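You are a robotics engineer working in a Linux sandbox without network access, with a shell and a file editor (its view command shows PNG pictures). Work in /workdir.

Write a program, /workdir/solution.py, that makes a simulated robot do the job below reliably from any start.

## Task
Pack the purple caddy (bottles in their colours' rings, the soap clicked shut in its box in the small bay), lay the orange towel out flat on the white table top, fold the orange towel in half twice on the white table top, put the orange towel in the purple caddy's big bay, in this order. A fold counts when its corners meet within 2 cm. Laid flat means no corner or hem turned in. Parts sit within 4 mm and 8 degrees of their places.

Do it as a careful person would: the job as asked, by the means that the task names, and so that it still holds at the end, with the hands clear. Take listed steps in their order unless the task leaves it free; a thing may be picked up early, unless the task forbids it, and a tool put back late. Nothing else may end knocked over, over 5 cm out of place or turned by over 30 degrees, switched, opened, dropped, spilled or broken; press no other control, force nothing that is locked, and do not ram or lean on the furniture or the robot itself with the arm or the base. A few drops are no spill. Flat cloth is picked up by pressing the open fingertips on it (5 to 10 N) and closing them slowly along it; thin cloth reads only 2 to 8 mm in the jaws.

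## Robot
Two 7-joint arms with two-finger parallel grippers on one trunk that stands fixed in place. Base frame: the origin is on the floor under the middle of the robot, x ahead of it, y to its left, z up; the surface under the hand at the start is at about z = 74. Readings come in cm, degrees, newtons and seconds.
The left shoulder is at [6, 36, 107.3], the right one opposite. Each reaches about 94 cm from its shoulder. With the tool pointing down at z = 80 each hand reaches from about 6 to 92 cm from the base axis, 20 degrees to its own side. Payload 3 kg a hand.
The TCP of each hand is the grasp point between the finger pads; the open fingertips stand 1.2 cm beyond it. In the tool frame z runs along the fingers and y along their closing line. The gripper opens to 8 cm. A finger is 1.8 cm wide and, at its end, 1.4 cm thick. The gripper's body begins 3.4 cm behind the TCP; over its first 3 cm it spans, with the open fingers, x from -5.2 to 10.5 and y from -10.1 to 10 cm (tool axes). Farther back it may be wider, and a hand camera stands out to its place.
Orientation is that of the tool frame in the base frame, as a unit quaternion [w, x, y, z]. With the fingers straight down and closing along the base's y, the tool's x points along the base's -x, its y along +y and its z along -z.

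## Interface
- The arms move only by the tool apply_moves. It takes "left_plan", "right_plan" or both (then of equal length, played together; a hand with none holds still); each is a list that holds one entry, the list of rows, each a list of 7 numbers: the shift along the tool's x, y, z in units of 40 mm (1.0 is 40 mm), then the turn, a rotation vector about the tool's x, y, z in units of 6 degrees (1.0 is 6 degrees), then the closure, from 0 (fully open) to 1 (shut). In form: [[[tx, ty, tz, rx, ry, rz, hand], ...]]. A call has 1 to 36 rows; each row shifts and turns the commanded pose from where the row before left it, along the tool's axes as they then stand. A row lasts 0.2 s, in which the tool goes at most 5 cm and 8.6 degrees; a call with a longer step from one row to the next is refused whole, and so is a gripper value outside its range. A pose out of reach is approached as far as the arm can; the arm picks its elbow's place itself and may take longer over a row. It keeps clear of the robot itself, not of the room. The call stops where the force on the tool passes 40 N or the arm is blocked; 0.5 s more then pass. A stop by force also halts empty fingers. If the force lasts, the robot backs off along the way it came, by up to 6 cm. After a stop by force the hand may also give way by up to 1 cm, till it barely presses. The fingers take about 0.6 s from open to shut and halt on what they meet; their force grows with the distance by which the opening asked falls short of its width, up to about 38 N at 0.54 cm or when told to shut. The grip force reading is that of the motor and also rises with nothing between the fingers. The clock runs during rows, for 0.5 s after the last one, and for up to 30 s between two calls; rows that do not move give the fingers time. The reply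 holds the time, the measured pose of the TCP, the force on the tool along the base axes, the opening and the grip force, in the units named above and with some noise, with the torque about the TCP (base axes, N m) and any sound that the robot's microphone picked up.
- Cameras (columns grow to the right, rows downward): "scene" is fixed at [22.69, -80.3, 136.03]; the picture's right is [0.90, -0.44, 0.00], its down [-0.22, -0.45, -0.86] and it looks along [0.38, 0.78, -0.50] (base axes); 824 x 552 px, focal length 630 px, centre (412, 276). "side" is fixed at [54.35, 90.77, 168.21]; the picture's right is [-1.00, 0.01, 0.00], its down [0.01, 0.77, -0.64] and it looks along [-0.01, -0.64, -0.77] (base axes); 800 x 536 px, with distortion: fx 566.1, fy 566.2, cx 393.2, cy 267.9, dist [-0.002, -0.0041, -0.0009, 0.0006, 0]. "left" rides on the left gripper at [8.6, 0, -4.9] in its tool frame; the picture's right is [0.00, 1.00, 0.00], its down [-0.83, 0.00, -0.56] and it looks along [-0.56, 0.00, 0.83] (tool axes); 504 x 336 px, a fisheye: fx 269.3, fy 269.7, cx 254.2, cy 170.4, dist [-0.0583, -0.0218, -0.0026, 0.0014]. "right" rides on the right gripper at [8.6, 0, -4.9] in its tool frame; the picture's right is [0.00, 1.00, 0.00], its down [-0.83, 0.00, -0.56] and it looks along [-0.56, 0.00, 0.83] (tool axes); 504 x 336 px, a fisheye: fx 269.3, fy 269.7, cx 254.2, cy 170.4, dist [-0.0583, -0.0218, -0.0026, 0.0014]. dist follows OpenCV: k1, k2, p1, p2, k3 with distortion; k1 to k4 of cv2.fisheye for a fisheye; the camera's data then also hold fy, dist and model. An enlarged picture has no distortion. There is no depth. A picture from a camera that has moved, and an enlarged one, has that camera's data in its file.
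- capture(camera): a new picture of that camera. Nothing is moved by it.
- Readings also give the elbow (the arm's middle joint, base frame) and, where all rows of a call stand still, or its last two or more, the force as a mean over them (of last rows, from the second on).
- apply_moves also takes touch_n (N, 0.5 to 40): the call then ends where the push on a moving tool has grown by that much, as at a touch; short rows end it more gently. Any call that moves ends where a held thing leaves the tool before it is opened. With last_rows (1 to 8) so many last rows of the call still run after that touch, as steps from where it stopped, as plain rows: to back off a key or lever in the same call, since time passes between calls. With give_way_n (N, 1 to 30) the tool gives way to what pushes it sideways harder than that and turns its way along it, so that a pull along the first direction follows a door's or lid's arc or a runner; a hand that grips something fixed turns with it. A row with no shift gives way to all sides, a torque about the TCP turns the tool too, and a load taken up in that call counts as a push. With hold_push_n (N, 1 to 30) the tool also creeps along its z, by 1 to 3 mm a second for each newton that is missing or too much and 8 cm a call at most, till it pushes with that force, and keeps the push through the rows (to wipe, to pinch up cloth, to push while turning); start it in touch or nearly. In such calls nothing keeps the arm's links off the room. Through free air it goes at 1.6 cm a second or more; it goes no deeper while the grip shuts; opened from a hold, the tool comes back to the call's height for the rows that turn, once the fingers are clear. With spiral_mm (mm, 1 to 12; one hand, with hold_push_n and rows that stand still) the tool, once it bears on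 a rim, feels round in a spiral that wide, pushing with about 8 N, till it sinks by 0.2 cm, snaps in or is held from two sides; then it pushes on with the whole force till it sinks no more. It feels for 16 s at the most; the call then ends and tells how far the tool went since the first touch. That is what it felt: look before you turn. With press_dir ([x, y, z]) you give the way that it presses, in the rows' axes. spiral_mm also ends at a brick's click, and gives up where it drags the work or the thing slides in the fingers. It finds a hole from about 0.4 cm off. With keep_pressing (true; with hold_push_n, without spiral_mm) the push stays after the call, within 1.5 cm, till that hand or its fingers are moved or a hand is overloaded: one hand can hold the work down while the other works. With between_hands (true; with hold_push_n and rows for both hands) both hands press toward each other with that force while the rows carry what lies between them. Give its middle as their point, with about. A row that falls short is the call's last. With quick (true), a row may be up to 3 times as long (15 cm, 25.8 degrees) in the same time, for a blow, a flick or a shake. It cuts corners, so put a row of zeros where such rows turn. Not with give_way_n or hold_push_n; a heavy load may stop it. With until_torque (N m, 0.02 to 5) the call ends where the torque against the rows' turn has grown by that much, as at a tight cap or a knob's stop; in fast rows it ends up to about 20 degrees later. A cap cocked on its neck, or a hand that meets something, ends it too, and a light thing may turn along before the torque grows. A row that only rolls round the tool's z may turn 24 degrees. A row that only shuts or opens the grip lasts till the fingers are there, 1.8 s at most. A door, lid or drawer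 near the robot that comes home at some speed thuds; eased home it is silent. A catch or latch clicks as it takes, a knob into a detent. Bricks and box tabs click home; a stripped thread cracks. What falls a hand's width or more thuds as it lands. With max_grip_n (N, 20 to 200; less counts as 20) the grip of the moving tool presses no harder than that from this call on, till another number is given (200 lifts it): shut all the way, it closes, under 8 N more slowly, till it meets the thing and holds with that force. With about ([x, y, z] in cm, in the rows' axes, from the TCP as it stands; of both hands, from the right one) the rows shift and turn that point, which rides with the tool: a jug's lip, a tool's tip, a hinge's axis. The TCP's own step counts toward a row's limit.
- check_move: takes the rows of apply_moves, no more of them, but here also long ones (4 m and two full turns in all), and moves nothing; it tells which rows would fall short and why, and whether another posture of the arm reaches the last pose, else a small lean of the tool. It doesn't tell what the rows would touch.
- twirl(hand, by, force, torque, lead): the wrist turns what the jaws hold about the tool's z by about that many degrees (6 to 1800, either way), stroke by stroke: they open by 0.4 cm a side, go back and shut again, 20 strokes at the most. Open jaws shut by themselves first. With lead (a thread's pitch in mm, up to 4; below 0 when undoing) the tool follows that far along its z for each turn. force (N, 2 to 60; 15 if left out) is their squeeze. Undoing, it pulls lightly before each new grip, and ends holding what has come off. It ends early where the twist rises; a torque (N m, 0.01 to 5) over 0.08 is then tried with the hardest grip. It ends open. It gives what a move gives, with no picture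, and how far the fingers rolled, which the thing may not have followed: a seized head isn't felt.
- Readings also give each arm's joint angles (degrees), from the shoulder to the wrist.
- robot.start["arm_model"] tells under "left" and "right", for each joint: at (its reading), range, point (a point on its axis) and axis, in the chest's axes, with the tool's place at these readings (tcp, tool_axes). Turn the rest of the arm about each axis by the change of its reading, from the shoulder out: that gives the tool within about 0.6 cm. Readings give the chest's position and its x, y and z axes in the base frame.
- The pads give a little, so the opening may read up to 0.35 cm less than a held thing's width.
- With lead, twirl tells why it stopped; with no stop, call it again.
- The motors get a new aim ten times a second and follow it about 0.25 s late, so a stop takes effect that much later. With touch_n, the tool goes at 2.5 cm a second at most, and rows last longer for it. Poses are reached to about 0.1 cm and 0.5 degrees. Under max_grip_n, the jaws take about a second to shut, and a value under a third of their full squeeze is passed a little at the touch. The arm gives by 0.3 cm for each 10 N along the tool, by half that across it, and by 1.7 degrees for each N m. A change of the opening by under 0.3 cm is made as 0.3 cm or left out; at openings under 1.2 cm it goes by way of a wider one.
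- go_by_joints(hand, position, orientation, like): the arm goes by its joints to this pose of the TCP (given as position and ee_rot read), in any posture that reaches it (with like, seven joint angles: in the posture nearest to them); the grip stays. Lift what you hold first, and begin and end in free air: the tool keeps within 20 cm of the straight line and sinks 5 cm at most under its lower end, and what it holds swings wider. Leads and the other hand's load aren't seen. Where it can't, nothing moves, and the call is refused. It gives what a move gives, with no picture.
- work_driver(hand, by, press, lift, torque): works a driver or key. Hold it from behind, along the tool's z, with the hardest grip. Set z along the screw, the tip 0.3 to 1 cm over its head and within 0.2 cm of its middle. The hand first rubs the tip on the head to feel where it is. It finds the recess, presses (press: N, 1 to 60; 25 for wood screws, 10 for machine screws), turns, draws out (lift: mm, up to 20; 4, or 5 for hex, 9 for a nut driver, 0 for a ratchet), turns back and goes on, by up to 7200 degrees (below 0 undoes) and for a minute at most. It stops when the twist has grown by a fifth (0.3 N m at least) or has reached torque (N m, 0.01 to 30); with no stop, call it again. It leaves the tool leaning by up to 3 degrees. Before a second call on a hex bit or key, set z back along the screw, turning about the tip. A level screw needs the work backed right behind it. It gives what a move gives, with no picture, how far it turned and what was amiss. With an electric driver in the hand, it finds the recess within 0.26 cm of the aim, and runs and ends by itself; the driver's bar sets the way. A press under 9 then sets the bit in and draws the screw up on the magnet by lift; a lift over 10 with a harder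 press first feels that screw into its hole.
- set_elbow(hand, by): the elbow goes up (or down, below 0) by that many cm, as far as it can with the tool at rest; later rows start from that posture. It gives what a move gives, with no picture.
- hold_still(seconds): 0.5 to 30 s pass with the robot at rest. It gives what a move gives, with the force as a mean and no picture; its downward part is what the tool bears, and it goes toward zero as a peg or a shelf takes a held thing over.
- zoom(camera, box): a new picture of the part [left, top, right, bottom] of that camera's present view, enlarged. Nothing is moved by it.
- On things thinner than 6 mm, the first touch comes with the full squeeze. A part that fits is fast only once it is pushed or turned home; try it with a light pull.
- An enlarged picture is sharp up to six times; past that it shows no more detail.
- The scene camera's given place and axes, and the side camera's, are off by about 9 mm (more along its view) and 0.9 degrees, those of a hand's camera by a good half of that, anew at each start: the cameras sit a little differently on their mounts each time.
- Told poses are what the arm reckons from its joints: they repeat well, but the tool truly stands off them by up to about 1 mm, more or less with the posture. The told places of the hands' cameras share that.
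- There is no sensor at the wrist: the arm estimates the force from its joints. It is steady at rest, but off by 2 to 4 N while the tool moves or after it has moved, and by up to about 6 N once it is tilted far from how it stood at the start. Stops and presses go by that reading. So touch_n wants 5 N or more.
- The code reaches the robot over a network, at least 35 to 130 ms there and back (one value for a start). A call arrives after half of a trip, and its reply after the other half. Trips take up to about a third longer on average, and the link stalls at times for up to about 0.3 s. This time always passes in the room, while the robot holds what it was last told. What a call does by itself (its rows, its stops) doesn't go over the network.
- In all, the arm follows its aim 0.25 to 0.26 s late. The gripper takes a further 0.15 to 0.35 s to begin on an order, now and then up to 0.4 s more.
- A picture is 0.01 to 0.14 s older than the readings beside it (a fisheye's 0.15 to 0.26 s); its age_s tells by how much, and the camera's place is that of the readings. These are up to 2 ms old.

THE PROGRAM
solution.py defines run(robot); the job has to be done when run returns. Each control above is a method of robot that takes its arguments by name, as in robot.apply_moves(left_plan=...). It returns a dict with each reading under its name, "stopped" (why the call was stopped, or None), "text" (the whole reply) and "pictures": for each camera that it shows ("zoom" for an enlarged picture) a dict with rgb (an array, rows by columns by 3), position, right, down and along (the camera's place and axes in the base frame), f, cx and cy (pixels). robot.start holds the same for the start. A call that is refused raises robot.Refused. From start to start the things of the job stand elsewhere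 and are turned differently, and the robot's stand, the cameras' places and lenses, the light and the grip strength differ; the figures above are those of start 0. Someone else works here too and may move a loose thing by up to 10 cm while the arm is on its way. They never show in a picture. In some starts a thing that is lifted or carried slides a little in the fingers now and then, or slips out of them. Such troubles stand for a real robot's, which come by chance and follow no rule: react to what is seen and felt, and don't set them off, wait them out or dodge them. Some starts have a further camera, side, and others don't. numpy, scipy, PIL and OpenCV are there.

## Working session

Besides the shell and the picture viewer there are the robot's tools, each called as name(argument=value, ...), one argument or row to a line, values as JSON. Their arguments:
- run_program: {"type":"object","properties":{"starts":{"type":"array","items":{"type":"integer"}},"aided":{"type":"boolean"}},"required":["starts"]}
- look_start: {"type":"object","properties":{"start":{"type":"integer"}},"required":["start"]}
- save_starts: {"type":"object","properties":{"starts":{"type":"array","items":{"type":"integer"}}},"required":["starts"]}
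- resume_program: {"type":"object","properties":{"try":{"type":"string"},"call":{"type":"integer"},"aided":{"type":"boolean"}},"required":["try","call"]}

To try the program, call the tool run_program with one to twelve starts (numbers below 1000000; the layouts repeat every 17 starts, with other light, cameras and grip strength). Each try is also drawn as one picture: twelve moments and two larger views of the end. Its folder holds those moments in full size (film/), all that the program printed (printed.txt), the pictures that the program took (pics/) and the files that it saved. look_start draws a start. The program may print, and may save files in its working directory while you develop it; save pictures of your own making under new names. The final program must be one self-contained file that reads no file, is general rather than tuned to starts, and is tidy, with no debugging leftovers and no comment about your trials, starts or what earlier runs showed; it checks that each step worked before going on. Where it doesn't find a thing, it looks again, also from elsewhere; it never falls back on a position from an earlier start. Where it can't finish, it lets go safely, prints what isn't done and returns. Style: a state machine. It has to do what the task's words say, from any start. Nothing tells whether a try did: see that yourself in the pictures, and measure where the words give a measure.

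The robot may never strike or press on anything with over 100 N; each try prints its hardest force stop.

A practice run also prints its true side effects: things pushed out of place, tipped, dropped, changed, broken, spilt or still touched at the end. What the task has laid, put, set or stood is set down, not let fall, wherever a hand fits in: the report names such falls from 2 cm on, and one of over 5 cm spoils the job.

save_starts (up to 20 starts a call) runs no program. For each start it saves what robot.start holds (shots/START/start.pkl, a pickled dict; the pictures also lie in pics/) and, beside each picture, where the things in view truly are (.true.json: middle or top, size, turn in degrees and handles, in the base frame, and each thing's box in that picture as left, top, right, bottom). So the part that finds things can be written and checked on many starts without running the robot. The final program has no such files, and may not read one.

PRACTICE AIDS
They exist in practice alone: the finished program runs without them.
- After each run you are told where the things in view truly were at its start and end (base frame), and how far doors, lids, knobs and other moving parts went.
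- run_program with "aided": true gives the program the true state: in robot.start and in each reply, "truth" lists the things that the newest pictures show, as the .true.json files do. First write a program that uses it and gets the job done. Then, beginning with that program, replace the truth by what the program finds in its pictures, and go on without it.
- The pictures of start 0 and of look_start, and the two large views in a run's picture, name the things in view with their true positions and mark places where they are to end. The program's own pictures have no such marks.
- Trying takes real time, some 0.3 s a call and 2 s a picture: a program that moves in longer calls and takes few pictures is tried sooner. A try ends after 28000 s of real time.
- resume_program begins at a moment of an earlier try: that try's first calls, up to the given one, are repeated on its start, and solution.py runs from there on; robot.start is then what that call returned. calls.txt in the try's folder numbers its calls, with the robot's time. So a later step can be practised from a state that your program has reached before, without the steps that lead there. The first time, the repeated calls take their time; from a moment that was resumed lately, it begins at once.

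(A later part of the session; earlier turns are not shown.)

View /tmp/m1.png

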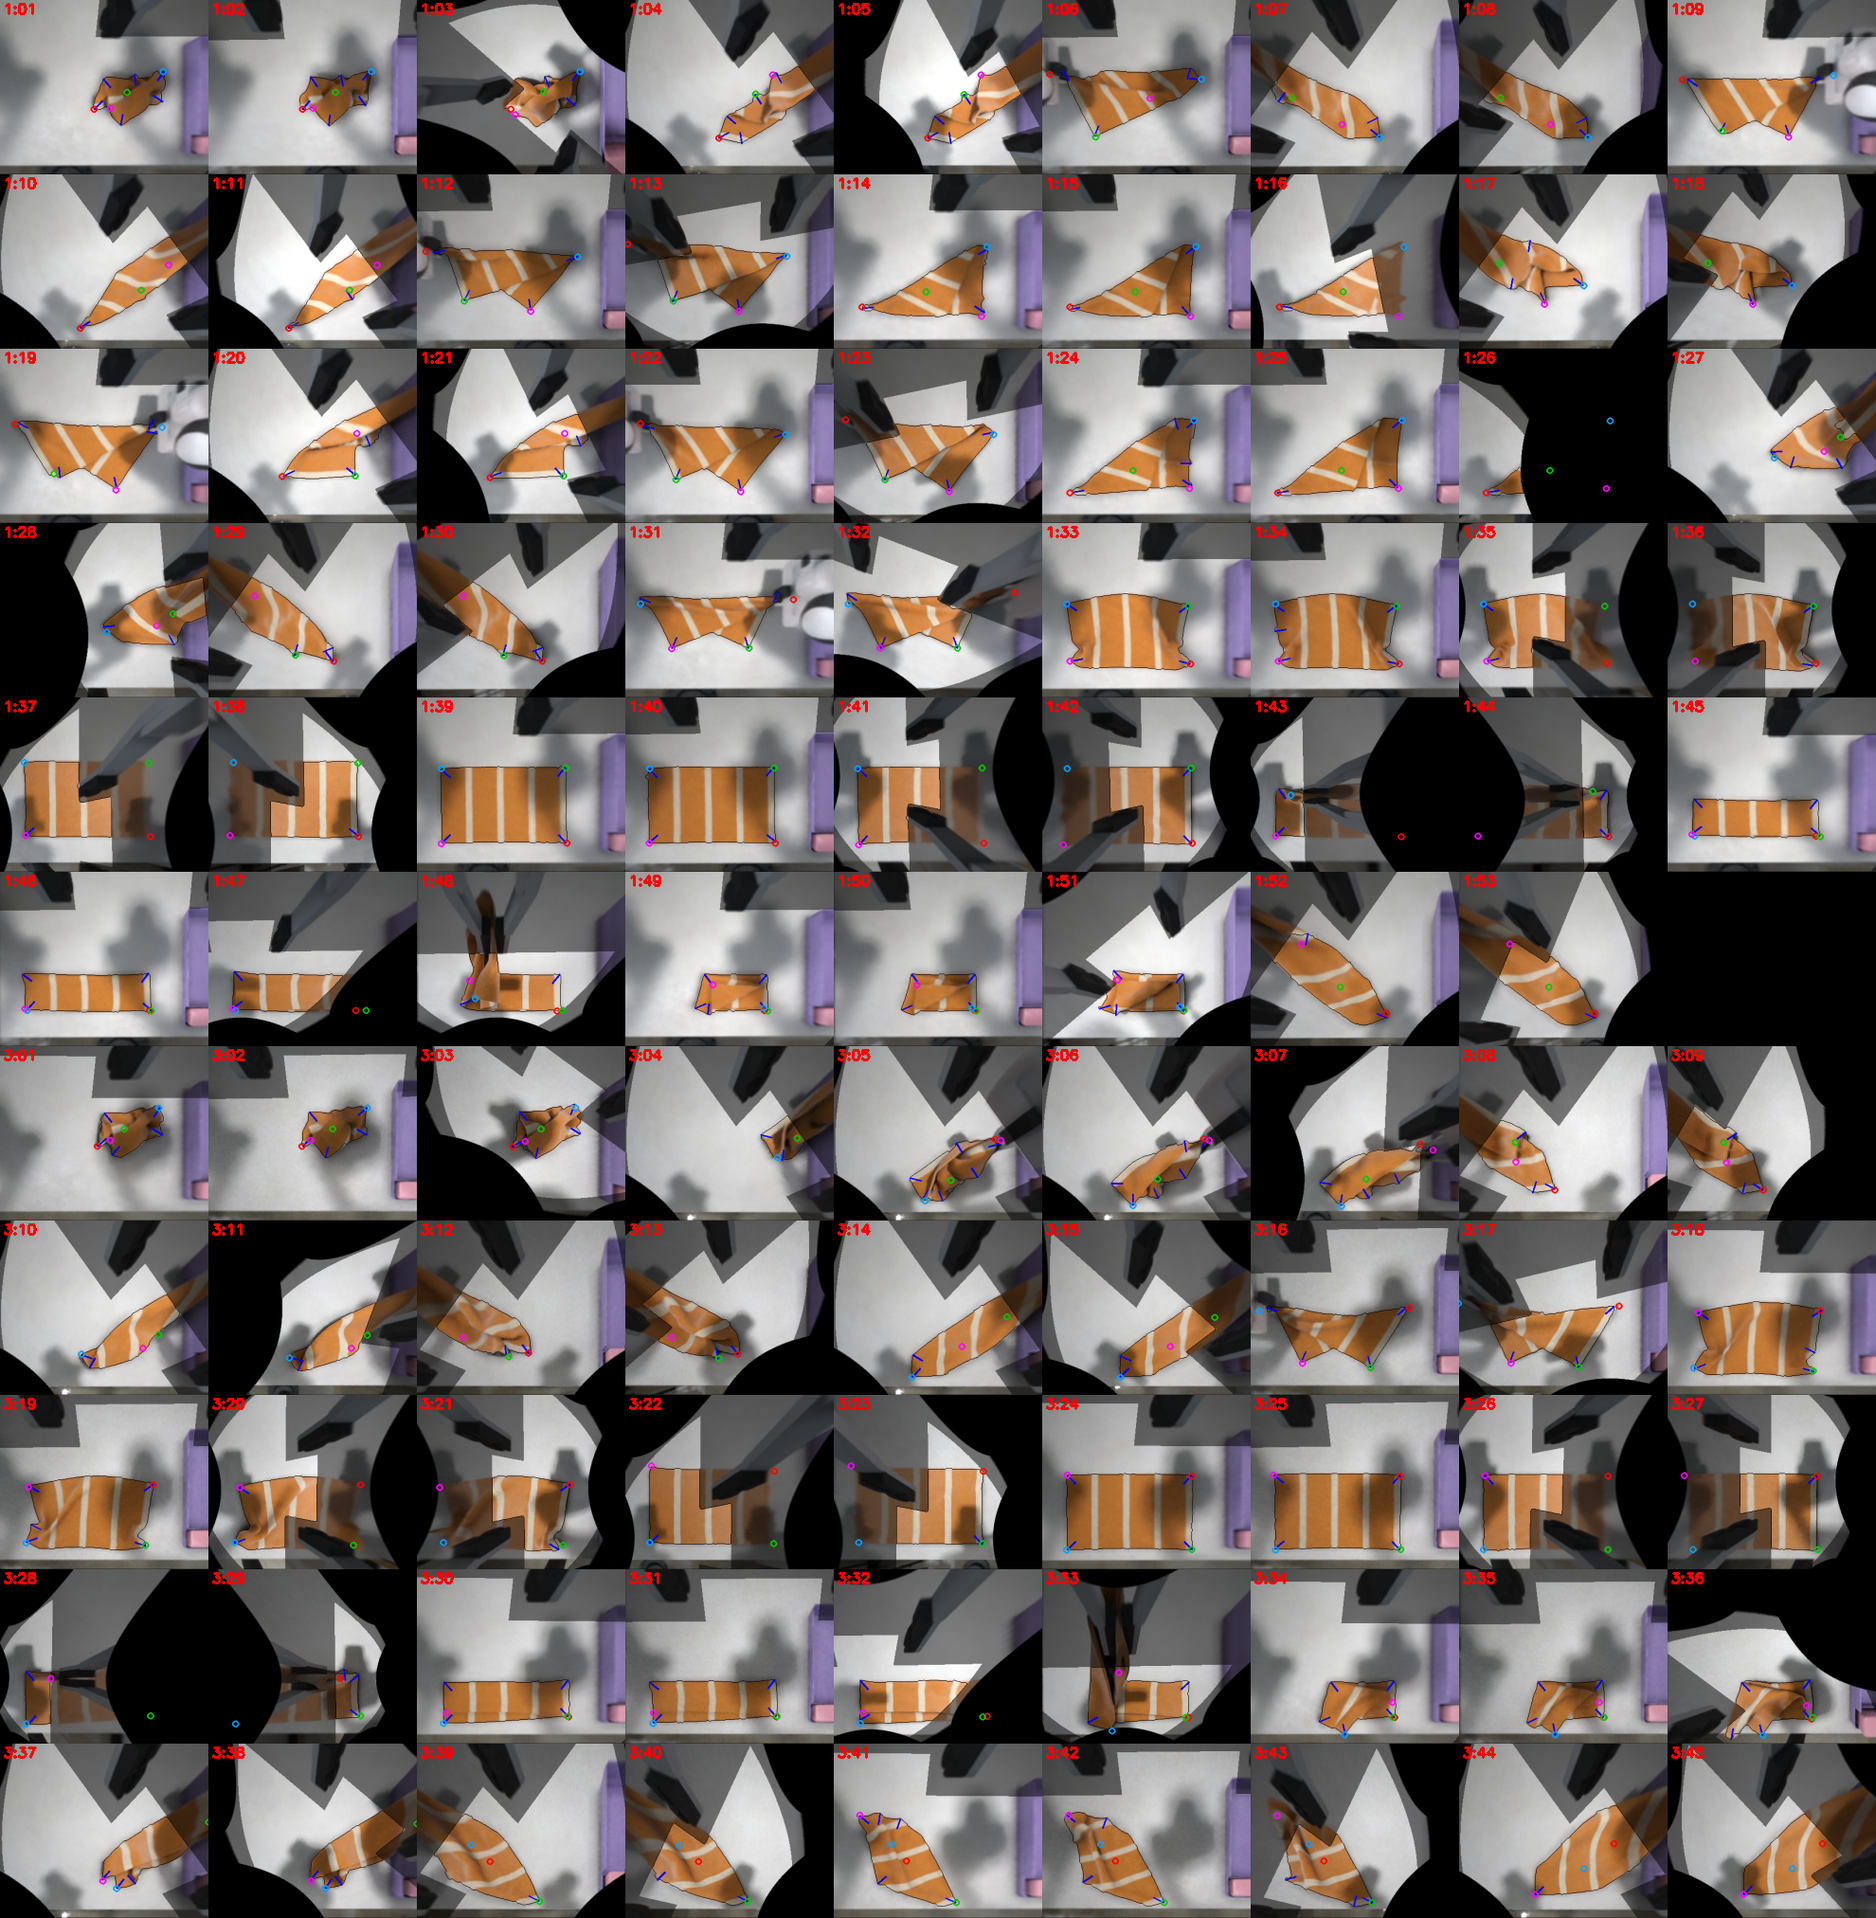

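View /tmp/m.png

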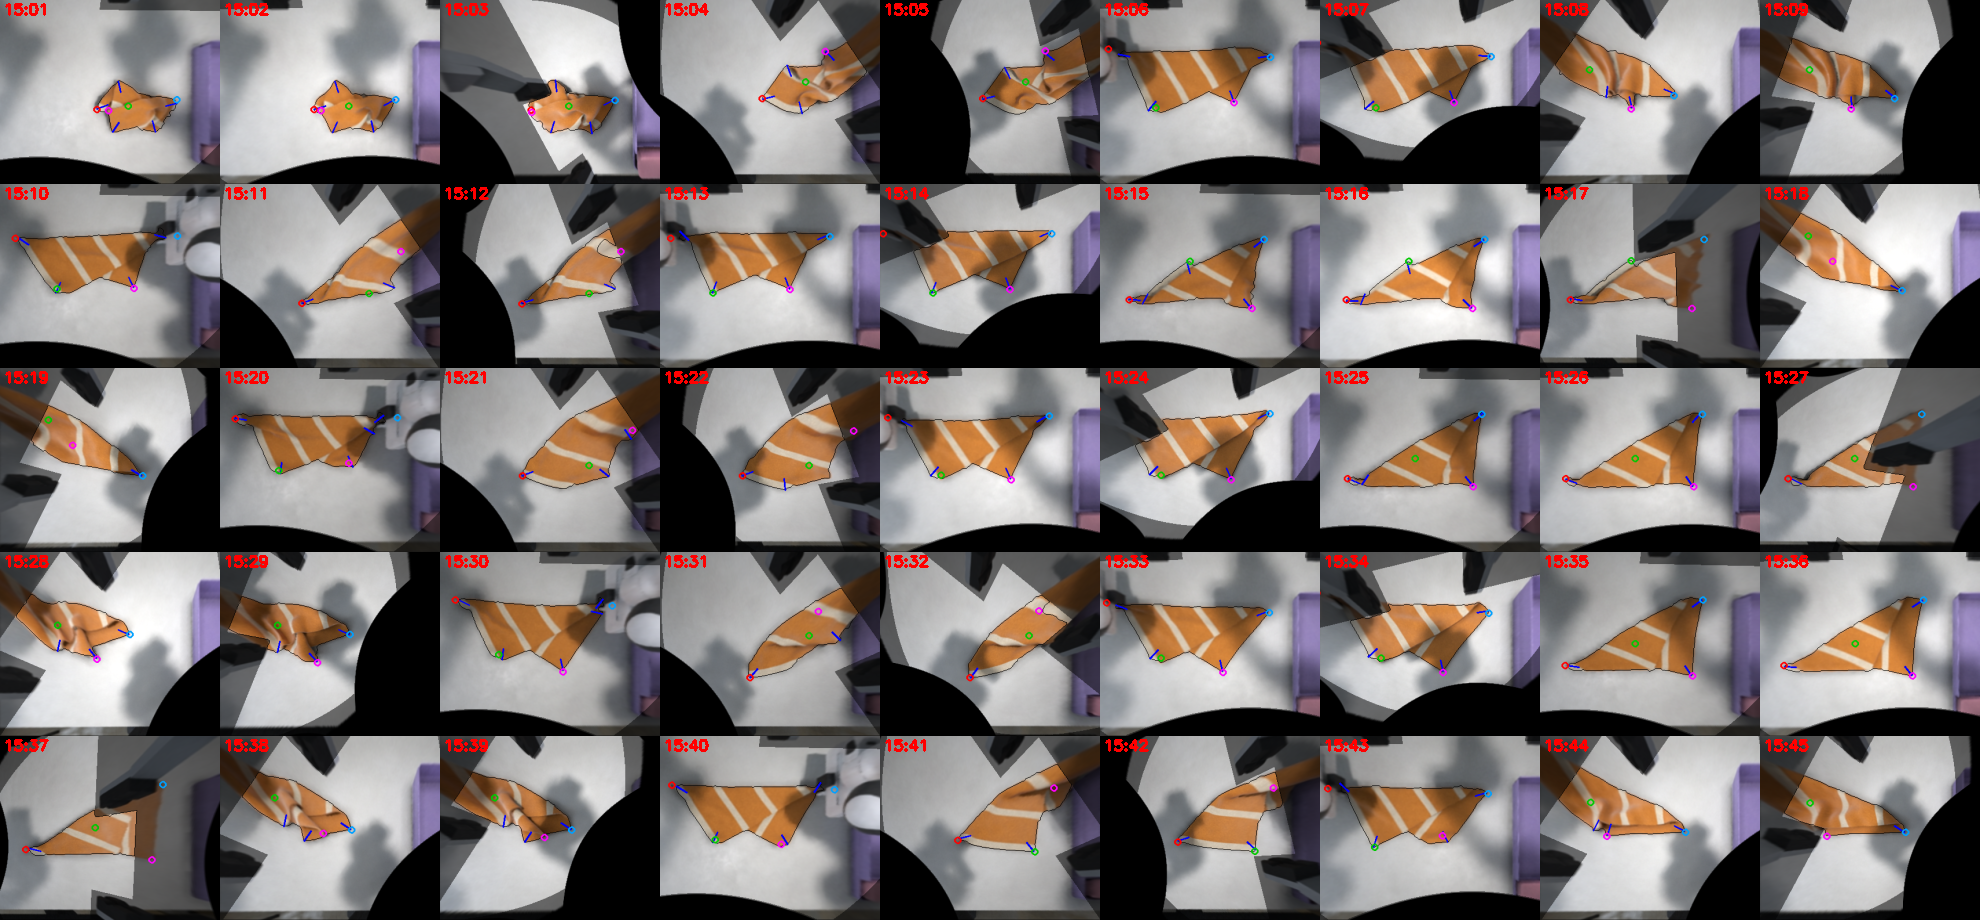

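```bash
cd /workdir; ls; ls dev; wc -l dev/*.py; cat dev/towel.py
```

```text
__pycache__
build.sh
dev
dev_v1
fails.sh
lib.py
mont.py
pics
runs
shots
solution.py
start0
summ.py
tl.sh
tm.py
base0.py
cloth.py
core.py
dbg.py
hands.py
job.py
packing.py
plan.py
survey.py
things.py
towel.py
view.py
view_old.py
world.py
x_cloth.py
x_pack.py
x_run.py
x_run2.py
    53 dev/base0.py
   117 dev/cloth.py
   280 dev/core.py
    47 dev/dbg.py
   173 dev/hands.py
   170 dev/job.py
   180 dev/packing.py
   146 dev/plan.py
   175 dev/survey.py
   274 dev/things.py
   391 dev/towel.py
   148 dev/view.py
   111 dev/view_old.py
   131 dev/world.py
   100 dev/x_cloth.py
    60 dev/x_pack.py
    46 dev/x_run.py
    29 dev/x_run2.py
  2631 total


# ----------------------------------------------------------- handling cloth

PINCH_OPENING = 6.5
TOUCH_Z = CLOTH_Z + TIP       # the TCP's height with the fingertips on one layer
HOVER_Z = 89.0


class Fingers:
    """Looking at the towel, pinching it and letting go of it."""

    def __init__(self, rig, world, hands):
        self.rig, self.world, self.hands = rig, world, hands
        self.holding = []             # the hands that hold the towel, the older grip first

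    @property
    def site(self):
        """Where the middle of the spread towel's near hem is to lie."""
        world = self.world
        return np.array([max(world.low[0] + 4.0, 41.0), (world.caddy.points[:, 1].max() + world.high[1]) / 2 + 1.0])

    def lookout(self, hand, place=None):
        """A pose from which the hand's camera has this place, or its side of the site, right under it."""
        place = self.site + [TOWEL_WIDTH / 2, 18.0 * SIDE[hand]] if place is None else place
        pose = Pose(at(place, 118.0), 0.0, np.array([-17.0, 0.0]))
        return pose.moved(unit(at(SHOULDER[hand] - pose.p, 0.0)) * max(3.0 - reach_margin(hand, pose), 0.0))

    def aside(self, hand):
        """Where a hand waits while the other one works."""
        return Pose(np.array([32.0, SIDE[hand] * max(SIDE[hand] * self.site[1] + 34.0, 42.0), 108.0]), -45.0 * SIDE[hand])

    def travel(self, goals):
        """Brings the hands to these poses together."""
        rig, hands = self.rig, self.hands
        for hand in goals:
            if hands.parked(hand):
                rig.go({hand: GATE[hand]})
        rig.go({hand: hands.route(hand, goal) for hand, goal in goals.items()})
        for hand in goals:
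            rig.untwist(hand, 15.0)

    def look(self, hand, z=CLOTH_Z):
        cloth = Cloth(self.rig.look(hand), self.world.low, self.world.high, z)
        show(self.rig, [cloth], 'over' if self.rig.aim[hand].p[2] > 110 else 'close')  # DBG
        return cloth

    def overview(self, z=CLOTH_Z):
        """The towel from above: from over the site, or else from over the caddy."""
        for goals in ({hand: self.lookout(hand) for hand in HANDS}, {"right": self.lookout("right", self.world.caddy.p)}):
            self.travel(goals)
            cloths = [cloth for cloth in (self.look(hand, z) for hand in goals) if cloth.share > 0.0]
            if any(cloth.whole for cloth in cloths):
                break
        if not cloths:
            raise Setback("the towel is not to be seen")
        return max(cloths, key=lambda cloth: (cloth.whole, -norm(cloth.chart.view.p[:2] - cloth.border.mean(axis=0))))

    def pose_at(self, hand, xy, yaw, opening=PINCH_OPENING):
        """The pose for a pinch there, leaned about the closing line where the reach needs it; None if there is none."""
        obstacles = self.world.obstacles()
        for angle in (0.0, 10.0, -10.0, 20.0, -20.0, 30.0, -30.0):
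            pose = unwound(hand, Pose(at(xy, TOUCH_Z), yaw, angle * direction(yaw)))
            if (min(reach_margin(hand, pose), reach_margin(hand, pose.at_height(FREE_Z))) > 0.7
                    and obstacles.clearance(hand_points(pose, opening)) > 0.3):
                return pose
        return None

    def feel_down(self, hand, force, sink=0.0):
        """Lowers the fingertips on to the cloth, but never quite on to the bare table."""
        rig = self.rig
        floor = rig.aim[hand].raised(TABLE_Z + 0.2 - hand_points(rig.aim[hand], rig.opening[hand])[:, 2].min())
        rig.move({hand: floor}, 0.35, touch_n=force)
        if sink:
            rig.move({hand: floor.at_height(max(rig.aim[hand].p[2] - sink, floor.p[2]))})

    def press(self, poses, opening, sink):
        rig = self.rig
        rig.opening.update({hand: opening for hand in poses})
        rig.go({hand: pose.raised(4.0) for hand, pose in poses.items()})
        for hand in poses:
            self.feel_down(hand, 7.0, sink)
        st(rig, 'pressed', poses)  # DBG

    def pinch(self, poses, opening=PINCH_OPENING):
        """Presses the open fingertips on the cloth and shuts them slowly along it."""
        self.press(poses, opening, 0.25)
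        self.holding += list(poses)
        for rows in (6, 2):
            self.rig.grip({hand: 0.0 for hand in poses}, rows)
        st(self.rig, 'pinched', poses)  # DBG
        self.check_hold()

    def check_hold(self):
        for hand in self.holding:
            if self.rig.width(hand) < 0.12:
                raise Setback(f"the {hand} hand has no hold of the towel")

    def carry(self, stations, step=3.0):
        """Leads the hands with the towel through these stations, each a pose for every hand that moves."""
        self.rig.go({hand: [station[hand] for station in stations] for hand in stations[0]}, step)
        self.check_hold()

    def open(self, hands, opening=PINCH_OPENING, rows=4):
        self.rig.grip({hand: opening for hand in hands}, rows)
        self.rig.grip({hand: opening for hand in hands})
        self.holding = [hand for hand in self.holding if hand not in hands]

    def lift_off(self, hands):
        rig = self.rig
        rig.go({hand: [rig.aim[hand].raised(3.0), rig.aim[hand].at_height(FREE_Z)] for hand in hands}, 2.0)
        rig.opening.update({hand: FULL_OPENING for hand in hands})

    def release(self, hands):
        """Sets the fingertips down, opens them along the cloth and draws them up."""
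        for hand in hands:
            self.feel_down(hand, 6.0)
        st(self.rig, 'set down', hands)  # DBG
        self.open(hands)
        self.lift_off(hands)

    def forget_lost(self):
        """Opens and lifts the hands that have no hold."""
        rig = self.rig
        for hand in HANDS:
            if hand not in self.holding or rig.width(hand) < 0.12:
                self.holding = [other for other in self.holding if other != hand]
                rig.go({hand: rig.aim[hand].at_height(max(rig.aim[hand].p[2], FREE_Z))})
                self.open([hand], FULL_OPENING, 1)


PINCH_DEPTH = 4.0             # how far in from a tip the fingers take it
HEM_GAPS = (33.0, 41.0)       # so far apart are hands that hold the ends of a long hem
DIAGONAL_GAP = 45.5           # and from this far they hold opposite corners
TWO_HAND_HANG, ONE_HAND_HANG = 110.0, 126.0      # heights at which the towel hangs free
LONGEST_TRAIL = 44.0


class Spreading:
    """Lays the towel out. What hangs lowest is a corner, and trails flat when it is drawn over the table.
    So the hands take turns till they hold opposite corners, and from there get to the ends of a long hem."""

    def __init__(self, rig, world, fingers):
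        self.rig, self.world, self.fingers = rig, world, fingers
        self.way = None               # with a long hem in the hands: toward which side it is laid
        self.trail_length = LONGEST_TRAIL

    def pose_for(self, hand, tip, turns=(0.0,)):
        poses = (self.fingers.pose_at(hand, tip.p + PINCH_DEPTH * tip.inward, heading(tip.inward) + spin) for spin in turns)
        return next((pose for pose in poses if pose is not None), None)

    def sight(self, hand, tip):
        """The tip as the hand sees it from close by."""
        near = [other for other in self.fingers.look(hand).tips() if norm(other.p - tip.p) < 4.5]
        if not near:
            raise Setback("the towel is not where it was")
        return near[0]

    def take(self, tips, turns=(0.0,)):
        """Looks at each tip from close by and pinches it."""
        self.fingers.travel({hand: self.pose_for(hand, tip, turns).at_height(FREE_Z) for hand, tip in tips.items()})
        poses = {hand: self.pose_for(hand, self.sight(hand, tip), turns) or self.pose_for(hand, tip, turns)
                 for hand, tip in tips.items()}
        self.trail_length = LONGEST_TRAIL
        self.fingers.pinch(poses)

    def free_hem(self, cloth):
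        """The ends of a long hem that lies straight and open, for the left and the right hand; None if there is none."""
        corners = [tip for tip in cloth.tips() if 0.2 < tip.fill < 0.34]
        hems = []
        for left, right in ((a, b) for a in corners for b in corners if a.p[1] - b.p[1] > 15.0):
            along, length = unit(right.p - left.p), norm(right.p - left.p)
            square = all(0.4 < cosine < 0.92 for cosine in (left.inward @ along, -right.inward @ along))
            bow = max(cloth.gap(left.p + s * length * along) for s in np.linspace(0.1, 0.9, 9))
            if 39.0 < length < 47.0 and square and bow < 4.0 and self.pose_for("left", left) and self.pose_for("right", right):
                hems.append((bow - length, {"left": left, "right": right}))
        return min(hems, key=lambda hem: hem[0])[1] if hems else None

    def begin(self, cloth):
        """Takes a long hem if the towel lies nearly open, or else its sharpest tip, or else its middle."""
        fingers, hem = self.fingers, self.free_hem(cloth) if cloth.share > 0.7 else None
        log('   tips', [(tip.p, tip.fill) for tip in cloth.tips()], 'hem', hem and [t.p for t in hem.values()])  # DBG
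        if hem is not None:
            self.way = -np.sign(hem["left"].inward[0] + hem["right"].inward[0])
            return self.take(hem)
        turns, middle = (0.0, 180.0), cloth.border.mean(axis=0)
        options = [(hand, tip) for tip in cloth.tips() for hand in HANDS if self.pose_for(hand, tip, turns)]
        if options:
            hand, tip = min(options, key=lambda option: option[1].fill - 0.01 * norm(option[1].p - middle)
                            + 0.001 * abs(norm(option[1].p - SHOULDER[option[0]][:2]) - 55.0))
            fingers.travel({OTHER[hand]: fingers.aside(OTHER[hand])})
            return self.take({hand: tip}, turns)
        for xy in sorted(cloth.chart.xy[cloth.mask][::97], key=lambda xy: norm(xy - middle)):
            for hand, yaw in ((hand, yaw) for hand in HANDS for yaw in (90.0, -90.0, 0.0)):
                pose = fingers.pose_at(hand, xy, yaw)
                if pose is not None:
                    fingers.travel({OTHER[hand]: fingers.aside(OTHER[hand])})
                    fingers.travel({hand: pose.at_height(FREE_Z)})
                    return fingers.pinch({hand: pose})
        raise Setback("the towel can't be reached")

    def trail(self):
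        """Lets the towel hang from one hand, draws it over the table and takes the trailing corner with the other."""
        rig, fingers, length = self.rig, self.fingers, self.trail_length
        holder, self.way = fingers.holding[0], None
        free, side = OTHER[holder], SIDE[holder]
        start, way = fingers.site + [0.0, -7.0 - 9.0 * side], unit([26.0, 36.0 * side])
        fingers.travel({free: fingers.aside(free)})
        path = [leaned_out(holder, at(start + far * way, z), heading(-way)) for far, z in
                ((0.0, ONE_HAND_HANG), (0.4 * length, TABLE_Z + 0.95 * length), (length, TABLE_Z + 0.34 * length))]
        fingers.carry([{holder: rig.aim[holder].at_height(max(rig.aim[holder].p[2], 104.0))}, {holder: path[0]}])
        rig.untwist(holder, 15.0)
        rig.wait(1.0)
        fingers.carry([{holder: pose} for pose in path[1:]], 2.0)
        fingers.travel({free: Pose(at(start - 2.0 * way, 100.0), heading(way))})
        tips = sorted(fingers.look(free).tips(), key=lambda tip: tip.p @ way + 20.0 * tip.fill)
        spans = [(path[-1].p[:2] - tip.p) @ way for tip in tips]
        log('   trailing', length, [(tip.p, tip.fill) for tip in tips], spans)  # DBG
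        for tip, span in zip(tips, spans):
            if span > max(17.0, spans[0] - 5.0) and self.pose_for(free, tip):
                return self.take({free: tip})
        self.trail_length = np.clip(spans[0] + 6.0 if tips else length - 8.0, 24.0, LONGEST_TRAIL)
        if self.trail_length > length - 2.0:
            fingers.release([holder])
            raise Setback("no corner of the towel trails")

    def abreast(self, x, z, gap):
        """Both hands over the site, facing each other."""
        y = self.fingers.site[1]
        return {hand: leaned_out(hand, [x, y + SIDE[hand] * gap / 2, z], -90.0 * SIDE[hand], 1.0) for hand in HANDS}

    def gap(self):
        return norm(self.rig.aim["left"].p - self.rig.aim["right"].p)

    def stretch(self, way):
        """Lifts the towel to where its laying begins and draws it taut; returns how far the hands are apart then."""
        rig, fingers = self.rig, self.fingers
        x = fingers.site[0] + TOWEL_WIDTH / 2 - way * 16.0
        lifted = {hand: rig.aim[hand].raised(8.0).moved(1.5 * unit(rig.aim[OTHER[hand]].p - rig.aim[hand].p)) for hand in HANDS}
        fingers.carry([lifted, self.abreast(x, TWO_HAND_HANG, np.clip(self.gap() - 5.0, 20.0, 32.0))])
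        for hand in HANDS:
            rig.untwist(hand, 12.0)
        rig.move(self.abreast(x, TWO_HAND_HANG, DIAGONAL_GAP + 1.5), 0.5, touch_n=6.0)
        st(rig, f'stretched {self.gap():.1f}')  # DBG
        fingers.check_hold()
        return self.gap()

    def lay(self, way):
        """Draws the hanging towel on to the site, away from the robot or toward it."""
        middle, gap = self.fingers.site[0] + TOWEL_WIDTH / 2, min(self.gap() - 1.0, 44.0)
        self.fingers.carry([self.abreast(middle + way * far, TABLE_Z + height, gap)
                            for far, height in ((-18.5, 28.0), (-11.5, 23.0), (6.5, 4.6), (10.5, 3.1))], 2.0)
        st(self.rig, 'laid')  # DBG

    def change_corner(self):
        """With the towel laid from opposite corners: the older grip goes to the corner that trails on its side."""
        rig, fingers = self.rig, self.fingers
        free, keeper = fingers.holding
        fingers.release([free])
        fingers.travel({free: fingers.lookout(free)})
        kept = rig.aim[keeper].p[:2]
        tips = [tip for tip in fingers.look(free).tips() if tip.p[0] < kept[0] - 10.0 and self.pose_for(free, tip)]
        log('   trailing', [(tip.p, tip.fill, norm(tip.p - kept)) for tip in tips])  # DBG
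        tips = [tip for tip in tips if 31.0 < norm(tip.p - kept) < 46.0 and tip.fill < 0.37]
        if tips:
            self.take({free: tips[0]})
            self.way = -1.0

    def step(self):
        """The next move with the towel in the hands."""
        fingers = self.fingers
        if len(fingers.holding) == 1:
            return self.trail()
        gap = self.stretch(self.way or 1.0)
        if self.way is not None and HEM_GAPS[0] < gap < HEM_GAPS[1]:
            self.lay(self.way)
            fingers.release(HANDS)
        elif self.way is None and gap >= DIAGONAL_GAP:
            self.lay(1.0)
            self.change_corner()
        else:
            fingers.open(fingers.holding[:1], FULL_OPENING, 1)

    def draw_hem(self, corners, way, x):
        """Presses a fingertip on each end of the far or the near hem and draws it taut, to lie along this x."""
        rig, fingers, inset = self.rig, self.fingers, 2.5
        goals = self.abreast(x - way * inset, TOUCH_Z, TOWEL_LENGTH - 2.0 * inset + 0.6)
        guesses = {hand: Tip(corner, unit([-way, -SIDE[hand]]), 0.25) for hand, corner in corners.items()}

        def over(hand, tip):
            pose = leaned_out(hand, at(tip.p + inset * np.sqrt(2.0) * tip.inward, TOUCH_Z), goals[hand].yaw, 1.0)
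            return replace(pose, lean=max(pose.lean, goals[hand].lean, key=norm))
        fingers.travel({hand: over(hand, tip).at_height(HOVER_Z) for hand, tip in guesses.items()})
        fingers.press({hand: over(hand, self.sight(hand, tip)) for hand, tip in guesses.items()}, 0.0, 0.1)
        rig.move({hand: replace(rig.aim[hand], p=at(goals[hand].p, rig.aim[hand].p[2])) for hand in HANDS}, 0.7)
        st(rig, 'drawn')  # DBG
        fingers.lift_off(HANDS)

    def smooth(self, sheet):
        """Draws the waves out of the open towel, by its far hem and then by its near hem, and leaves it on the site."""
        site = self.fingers.site[0]
        near = max(site + 1.5, max(sheet.near(hand)[0] for hand in HANDS)) + 1.0
        if near < site + 6.0:
            self.draw_hem({hand: sheet.far(hand) for hand in HANDS}, 1.0, near + TOWEL_WIDTH)
        self.draw_hem({hand: sheet.near(hand) + [1.5, 0.0] for hand in HANDS}, -1.0, site)


HEM_GRIP = 2.5                                 # how far in from a hem it is pinched for a fold
FLAP = HEM_GRIP + PINCH_OPENING / 2            # it comes to lie this far beyond the fingers
PINCH_DRAG = 2.7                               # the pinch draws the whole towel this far along
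INNER_GAIN = 1.0                               # the second fold pushes the inner layer out by twice this


class Folding:
    """Folds the flat towel, far hem on to near hem and then left end on to right end, and puts it in the caddy."""

    def __init__(self, rig, world, fingers):
        self.rig, self.world, self.fingers = rig, world, fingers

    def sight(self, hand, guess, outwards, z):
        """The corner near this place as the hand sees it from close by."""
        corner = self.fingers.look(hand, z).corner(guess, np.array(outwards))
        log('   corner', hand, guess, corner)  # DBG
        true_corners(self.rig, '')  # DBG
        if corner is None or norm(corner - guess) > 3.0:
            raise Setback("the towel is not where it was")
        return corner

    def fold(self, way, corners, inset, shift, z, height):
        """Turns a hem over along `way`. For each hand, `corners` gives the corner that it takes, the one that this
        is to meet and the side that they are on; `inset` is how far from that side it pinches."""
        rig, fingers = self.rig, self.fingers

        def grip(hand, corner):
            side = corners[hand][2]
            pose = fingers.pose_at(hand, corner + HEM_GRIP * way - inset * side, heading(-side))
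            if pose is None:
                raise Setback("the towel's hem is out of reach")
            return pose

        def arc(shares, meets):
            ends = {hand: at(meets[hand] - FLAP * way - inset * side + shift, z + 2.0 * (z - TABLE_Z) + 1.6)
                    for hand, (_, _, side) in corners.items()}
            return [{hand: start.moved((ends[hand] - start.p) * (1.0 - np.cos(np.pi * s)) / 2 + UP * height * np.sin(np.pi * s))
                     for hand, start in starts.items()} for s in shares]
        fingers.travel({hand: grip(hand, corner).at_height(HOVER_Z) for hand, (corner, _, _) in corners.items()})
        fingers.pinch({hand: grip(hand, self.sight(hand, corner, (-way, side), z)) for hand, (corner, _, side) in corners.items()})
        starts = {hand: rig.aim[hand] for hand in corners}
        meets = {hand: meet - PINCH_DRAG * way for hand, (_, meet, _) in corners.items()}
        fingers.carry(arc(np.linspace(0.1, 0.5, 5), meets), 2.0)
        meets = {hand: self.sight(hand, meets[hand], (way, side), z) for hand, (_, _, side) in corners.items()}
        stations = arc(np.linspace(0.6, 1.0, 5), meets)
        fingers.carry(stations, 2.0)
        for hand, pose in stations[-1].items():
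            rig.settle(hand, pose)
        st(rig, 'turned over', corners)  # DBG
        fingers.open(corners, 2.8, 1)
        rig.go({hand: [rig.aim[hand].moved(at(far * way, rise)) for far, rise in ((3.0, 1.0), (7.0, 3.0))] for hand in corners}, 1.0)
        fingers.lift_off(corners)

    def first(self, sheet):
        corners = {hand: (sheet.far(hand), sheet.near(hand), SIDE[hand] * sheet.left) for hand in HANDS}
        self.fold(-sheet.ahead, corners, 3.0, -INNER_GAIN * sheet.left, CLOTH_Z, 6.0)

    def second(self, sheet):
        self.fingers.travel({"right": self.fingers.aside("right")})
        corners = {"left": (sheet.near("left"), sheet.near("right"), -sheet.ahead)}
        self.fold(-sheet.left, corners, TOWEL_WIDTH / 4, INNER_GAIN * sheet.left, CLOTH_Z + 0.35, 12.0)

    def stow(self, sheet):
        """Pinches the folded towel across its middle and lays it lengthways in the big bay, its open corners first."""
        rig, fingers, caddy = self.rig, self.fingers, self.world.caddy
        hand, bay, yaw = "right", caddy.place(BIG_BAY)[:2], wrap(caddy.yaw, 180.0)
        pose = fingers.pose_at(hand, sheet.centre, heading(sheet.left), FULL_OPENING)
        if pose is None:
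            raise Setback("the folded towel is out of reach")
        fingers.travel({"left": fingers.aside("left")})
        fingers.travel({hand: pose.at_height(FREE_Z)})
        if fingers.look(hand, CLOTH_Z + 1.0).gap(sheet.near("right")) > 2.5:
            raise Setback("the towel is not where it was")
        fingers.pinch({hand: pose}, FULL_OPENING)
        path = [leaned_out(hand, at(bay + along * direction(yaw) + across * direction(yaw + 90.0), TABLE_Z + z), yaw, 1.0)
                for along, across, z in ((-1.5, 17.0, 18.0), (-1.5, 5.5, 18.0), (-1.5, 5.5, 11.0), (-1.0, 4.0, 9.0),
                                         (0.0, 1.5, 6.5), (1.0, 0.0, 3.5))]
        fingers.carry([{hand: station} for station in [rig.aim[hand].at_height(87.0)] + path[:2]], 1.5)
        st(rig, 'over the bay', [hand])  # DBG
        fingers.carry([{hand: station} for station in path[2:-1]], 1.0)
        rig.move({hand: path[-1]}, 0.4, touch_n=6.0)
        st(rig, 'in the bay', [hand])  # DBG
        fingers.open([hand], FULL_OPENING, 3)
        fingers.lift_off([hand])
```

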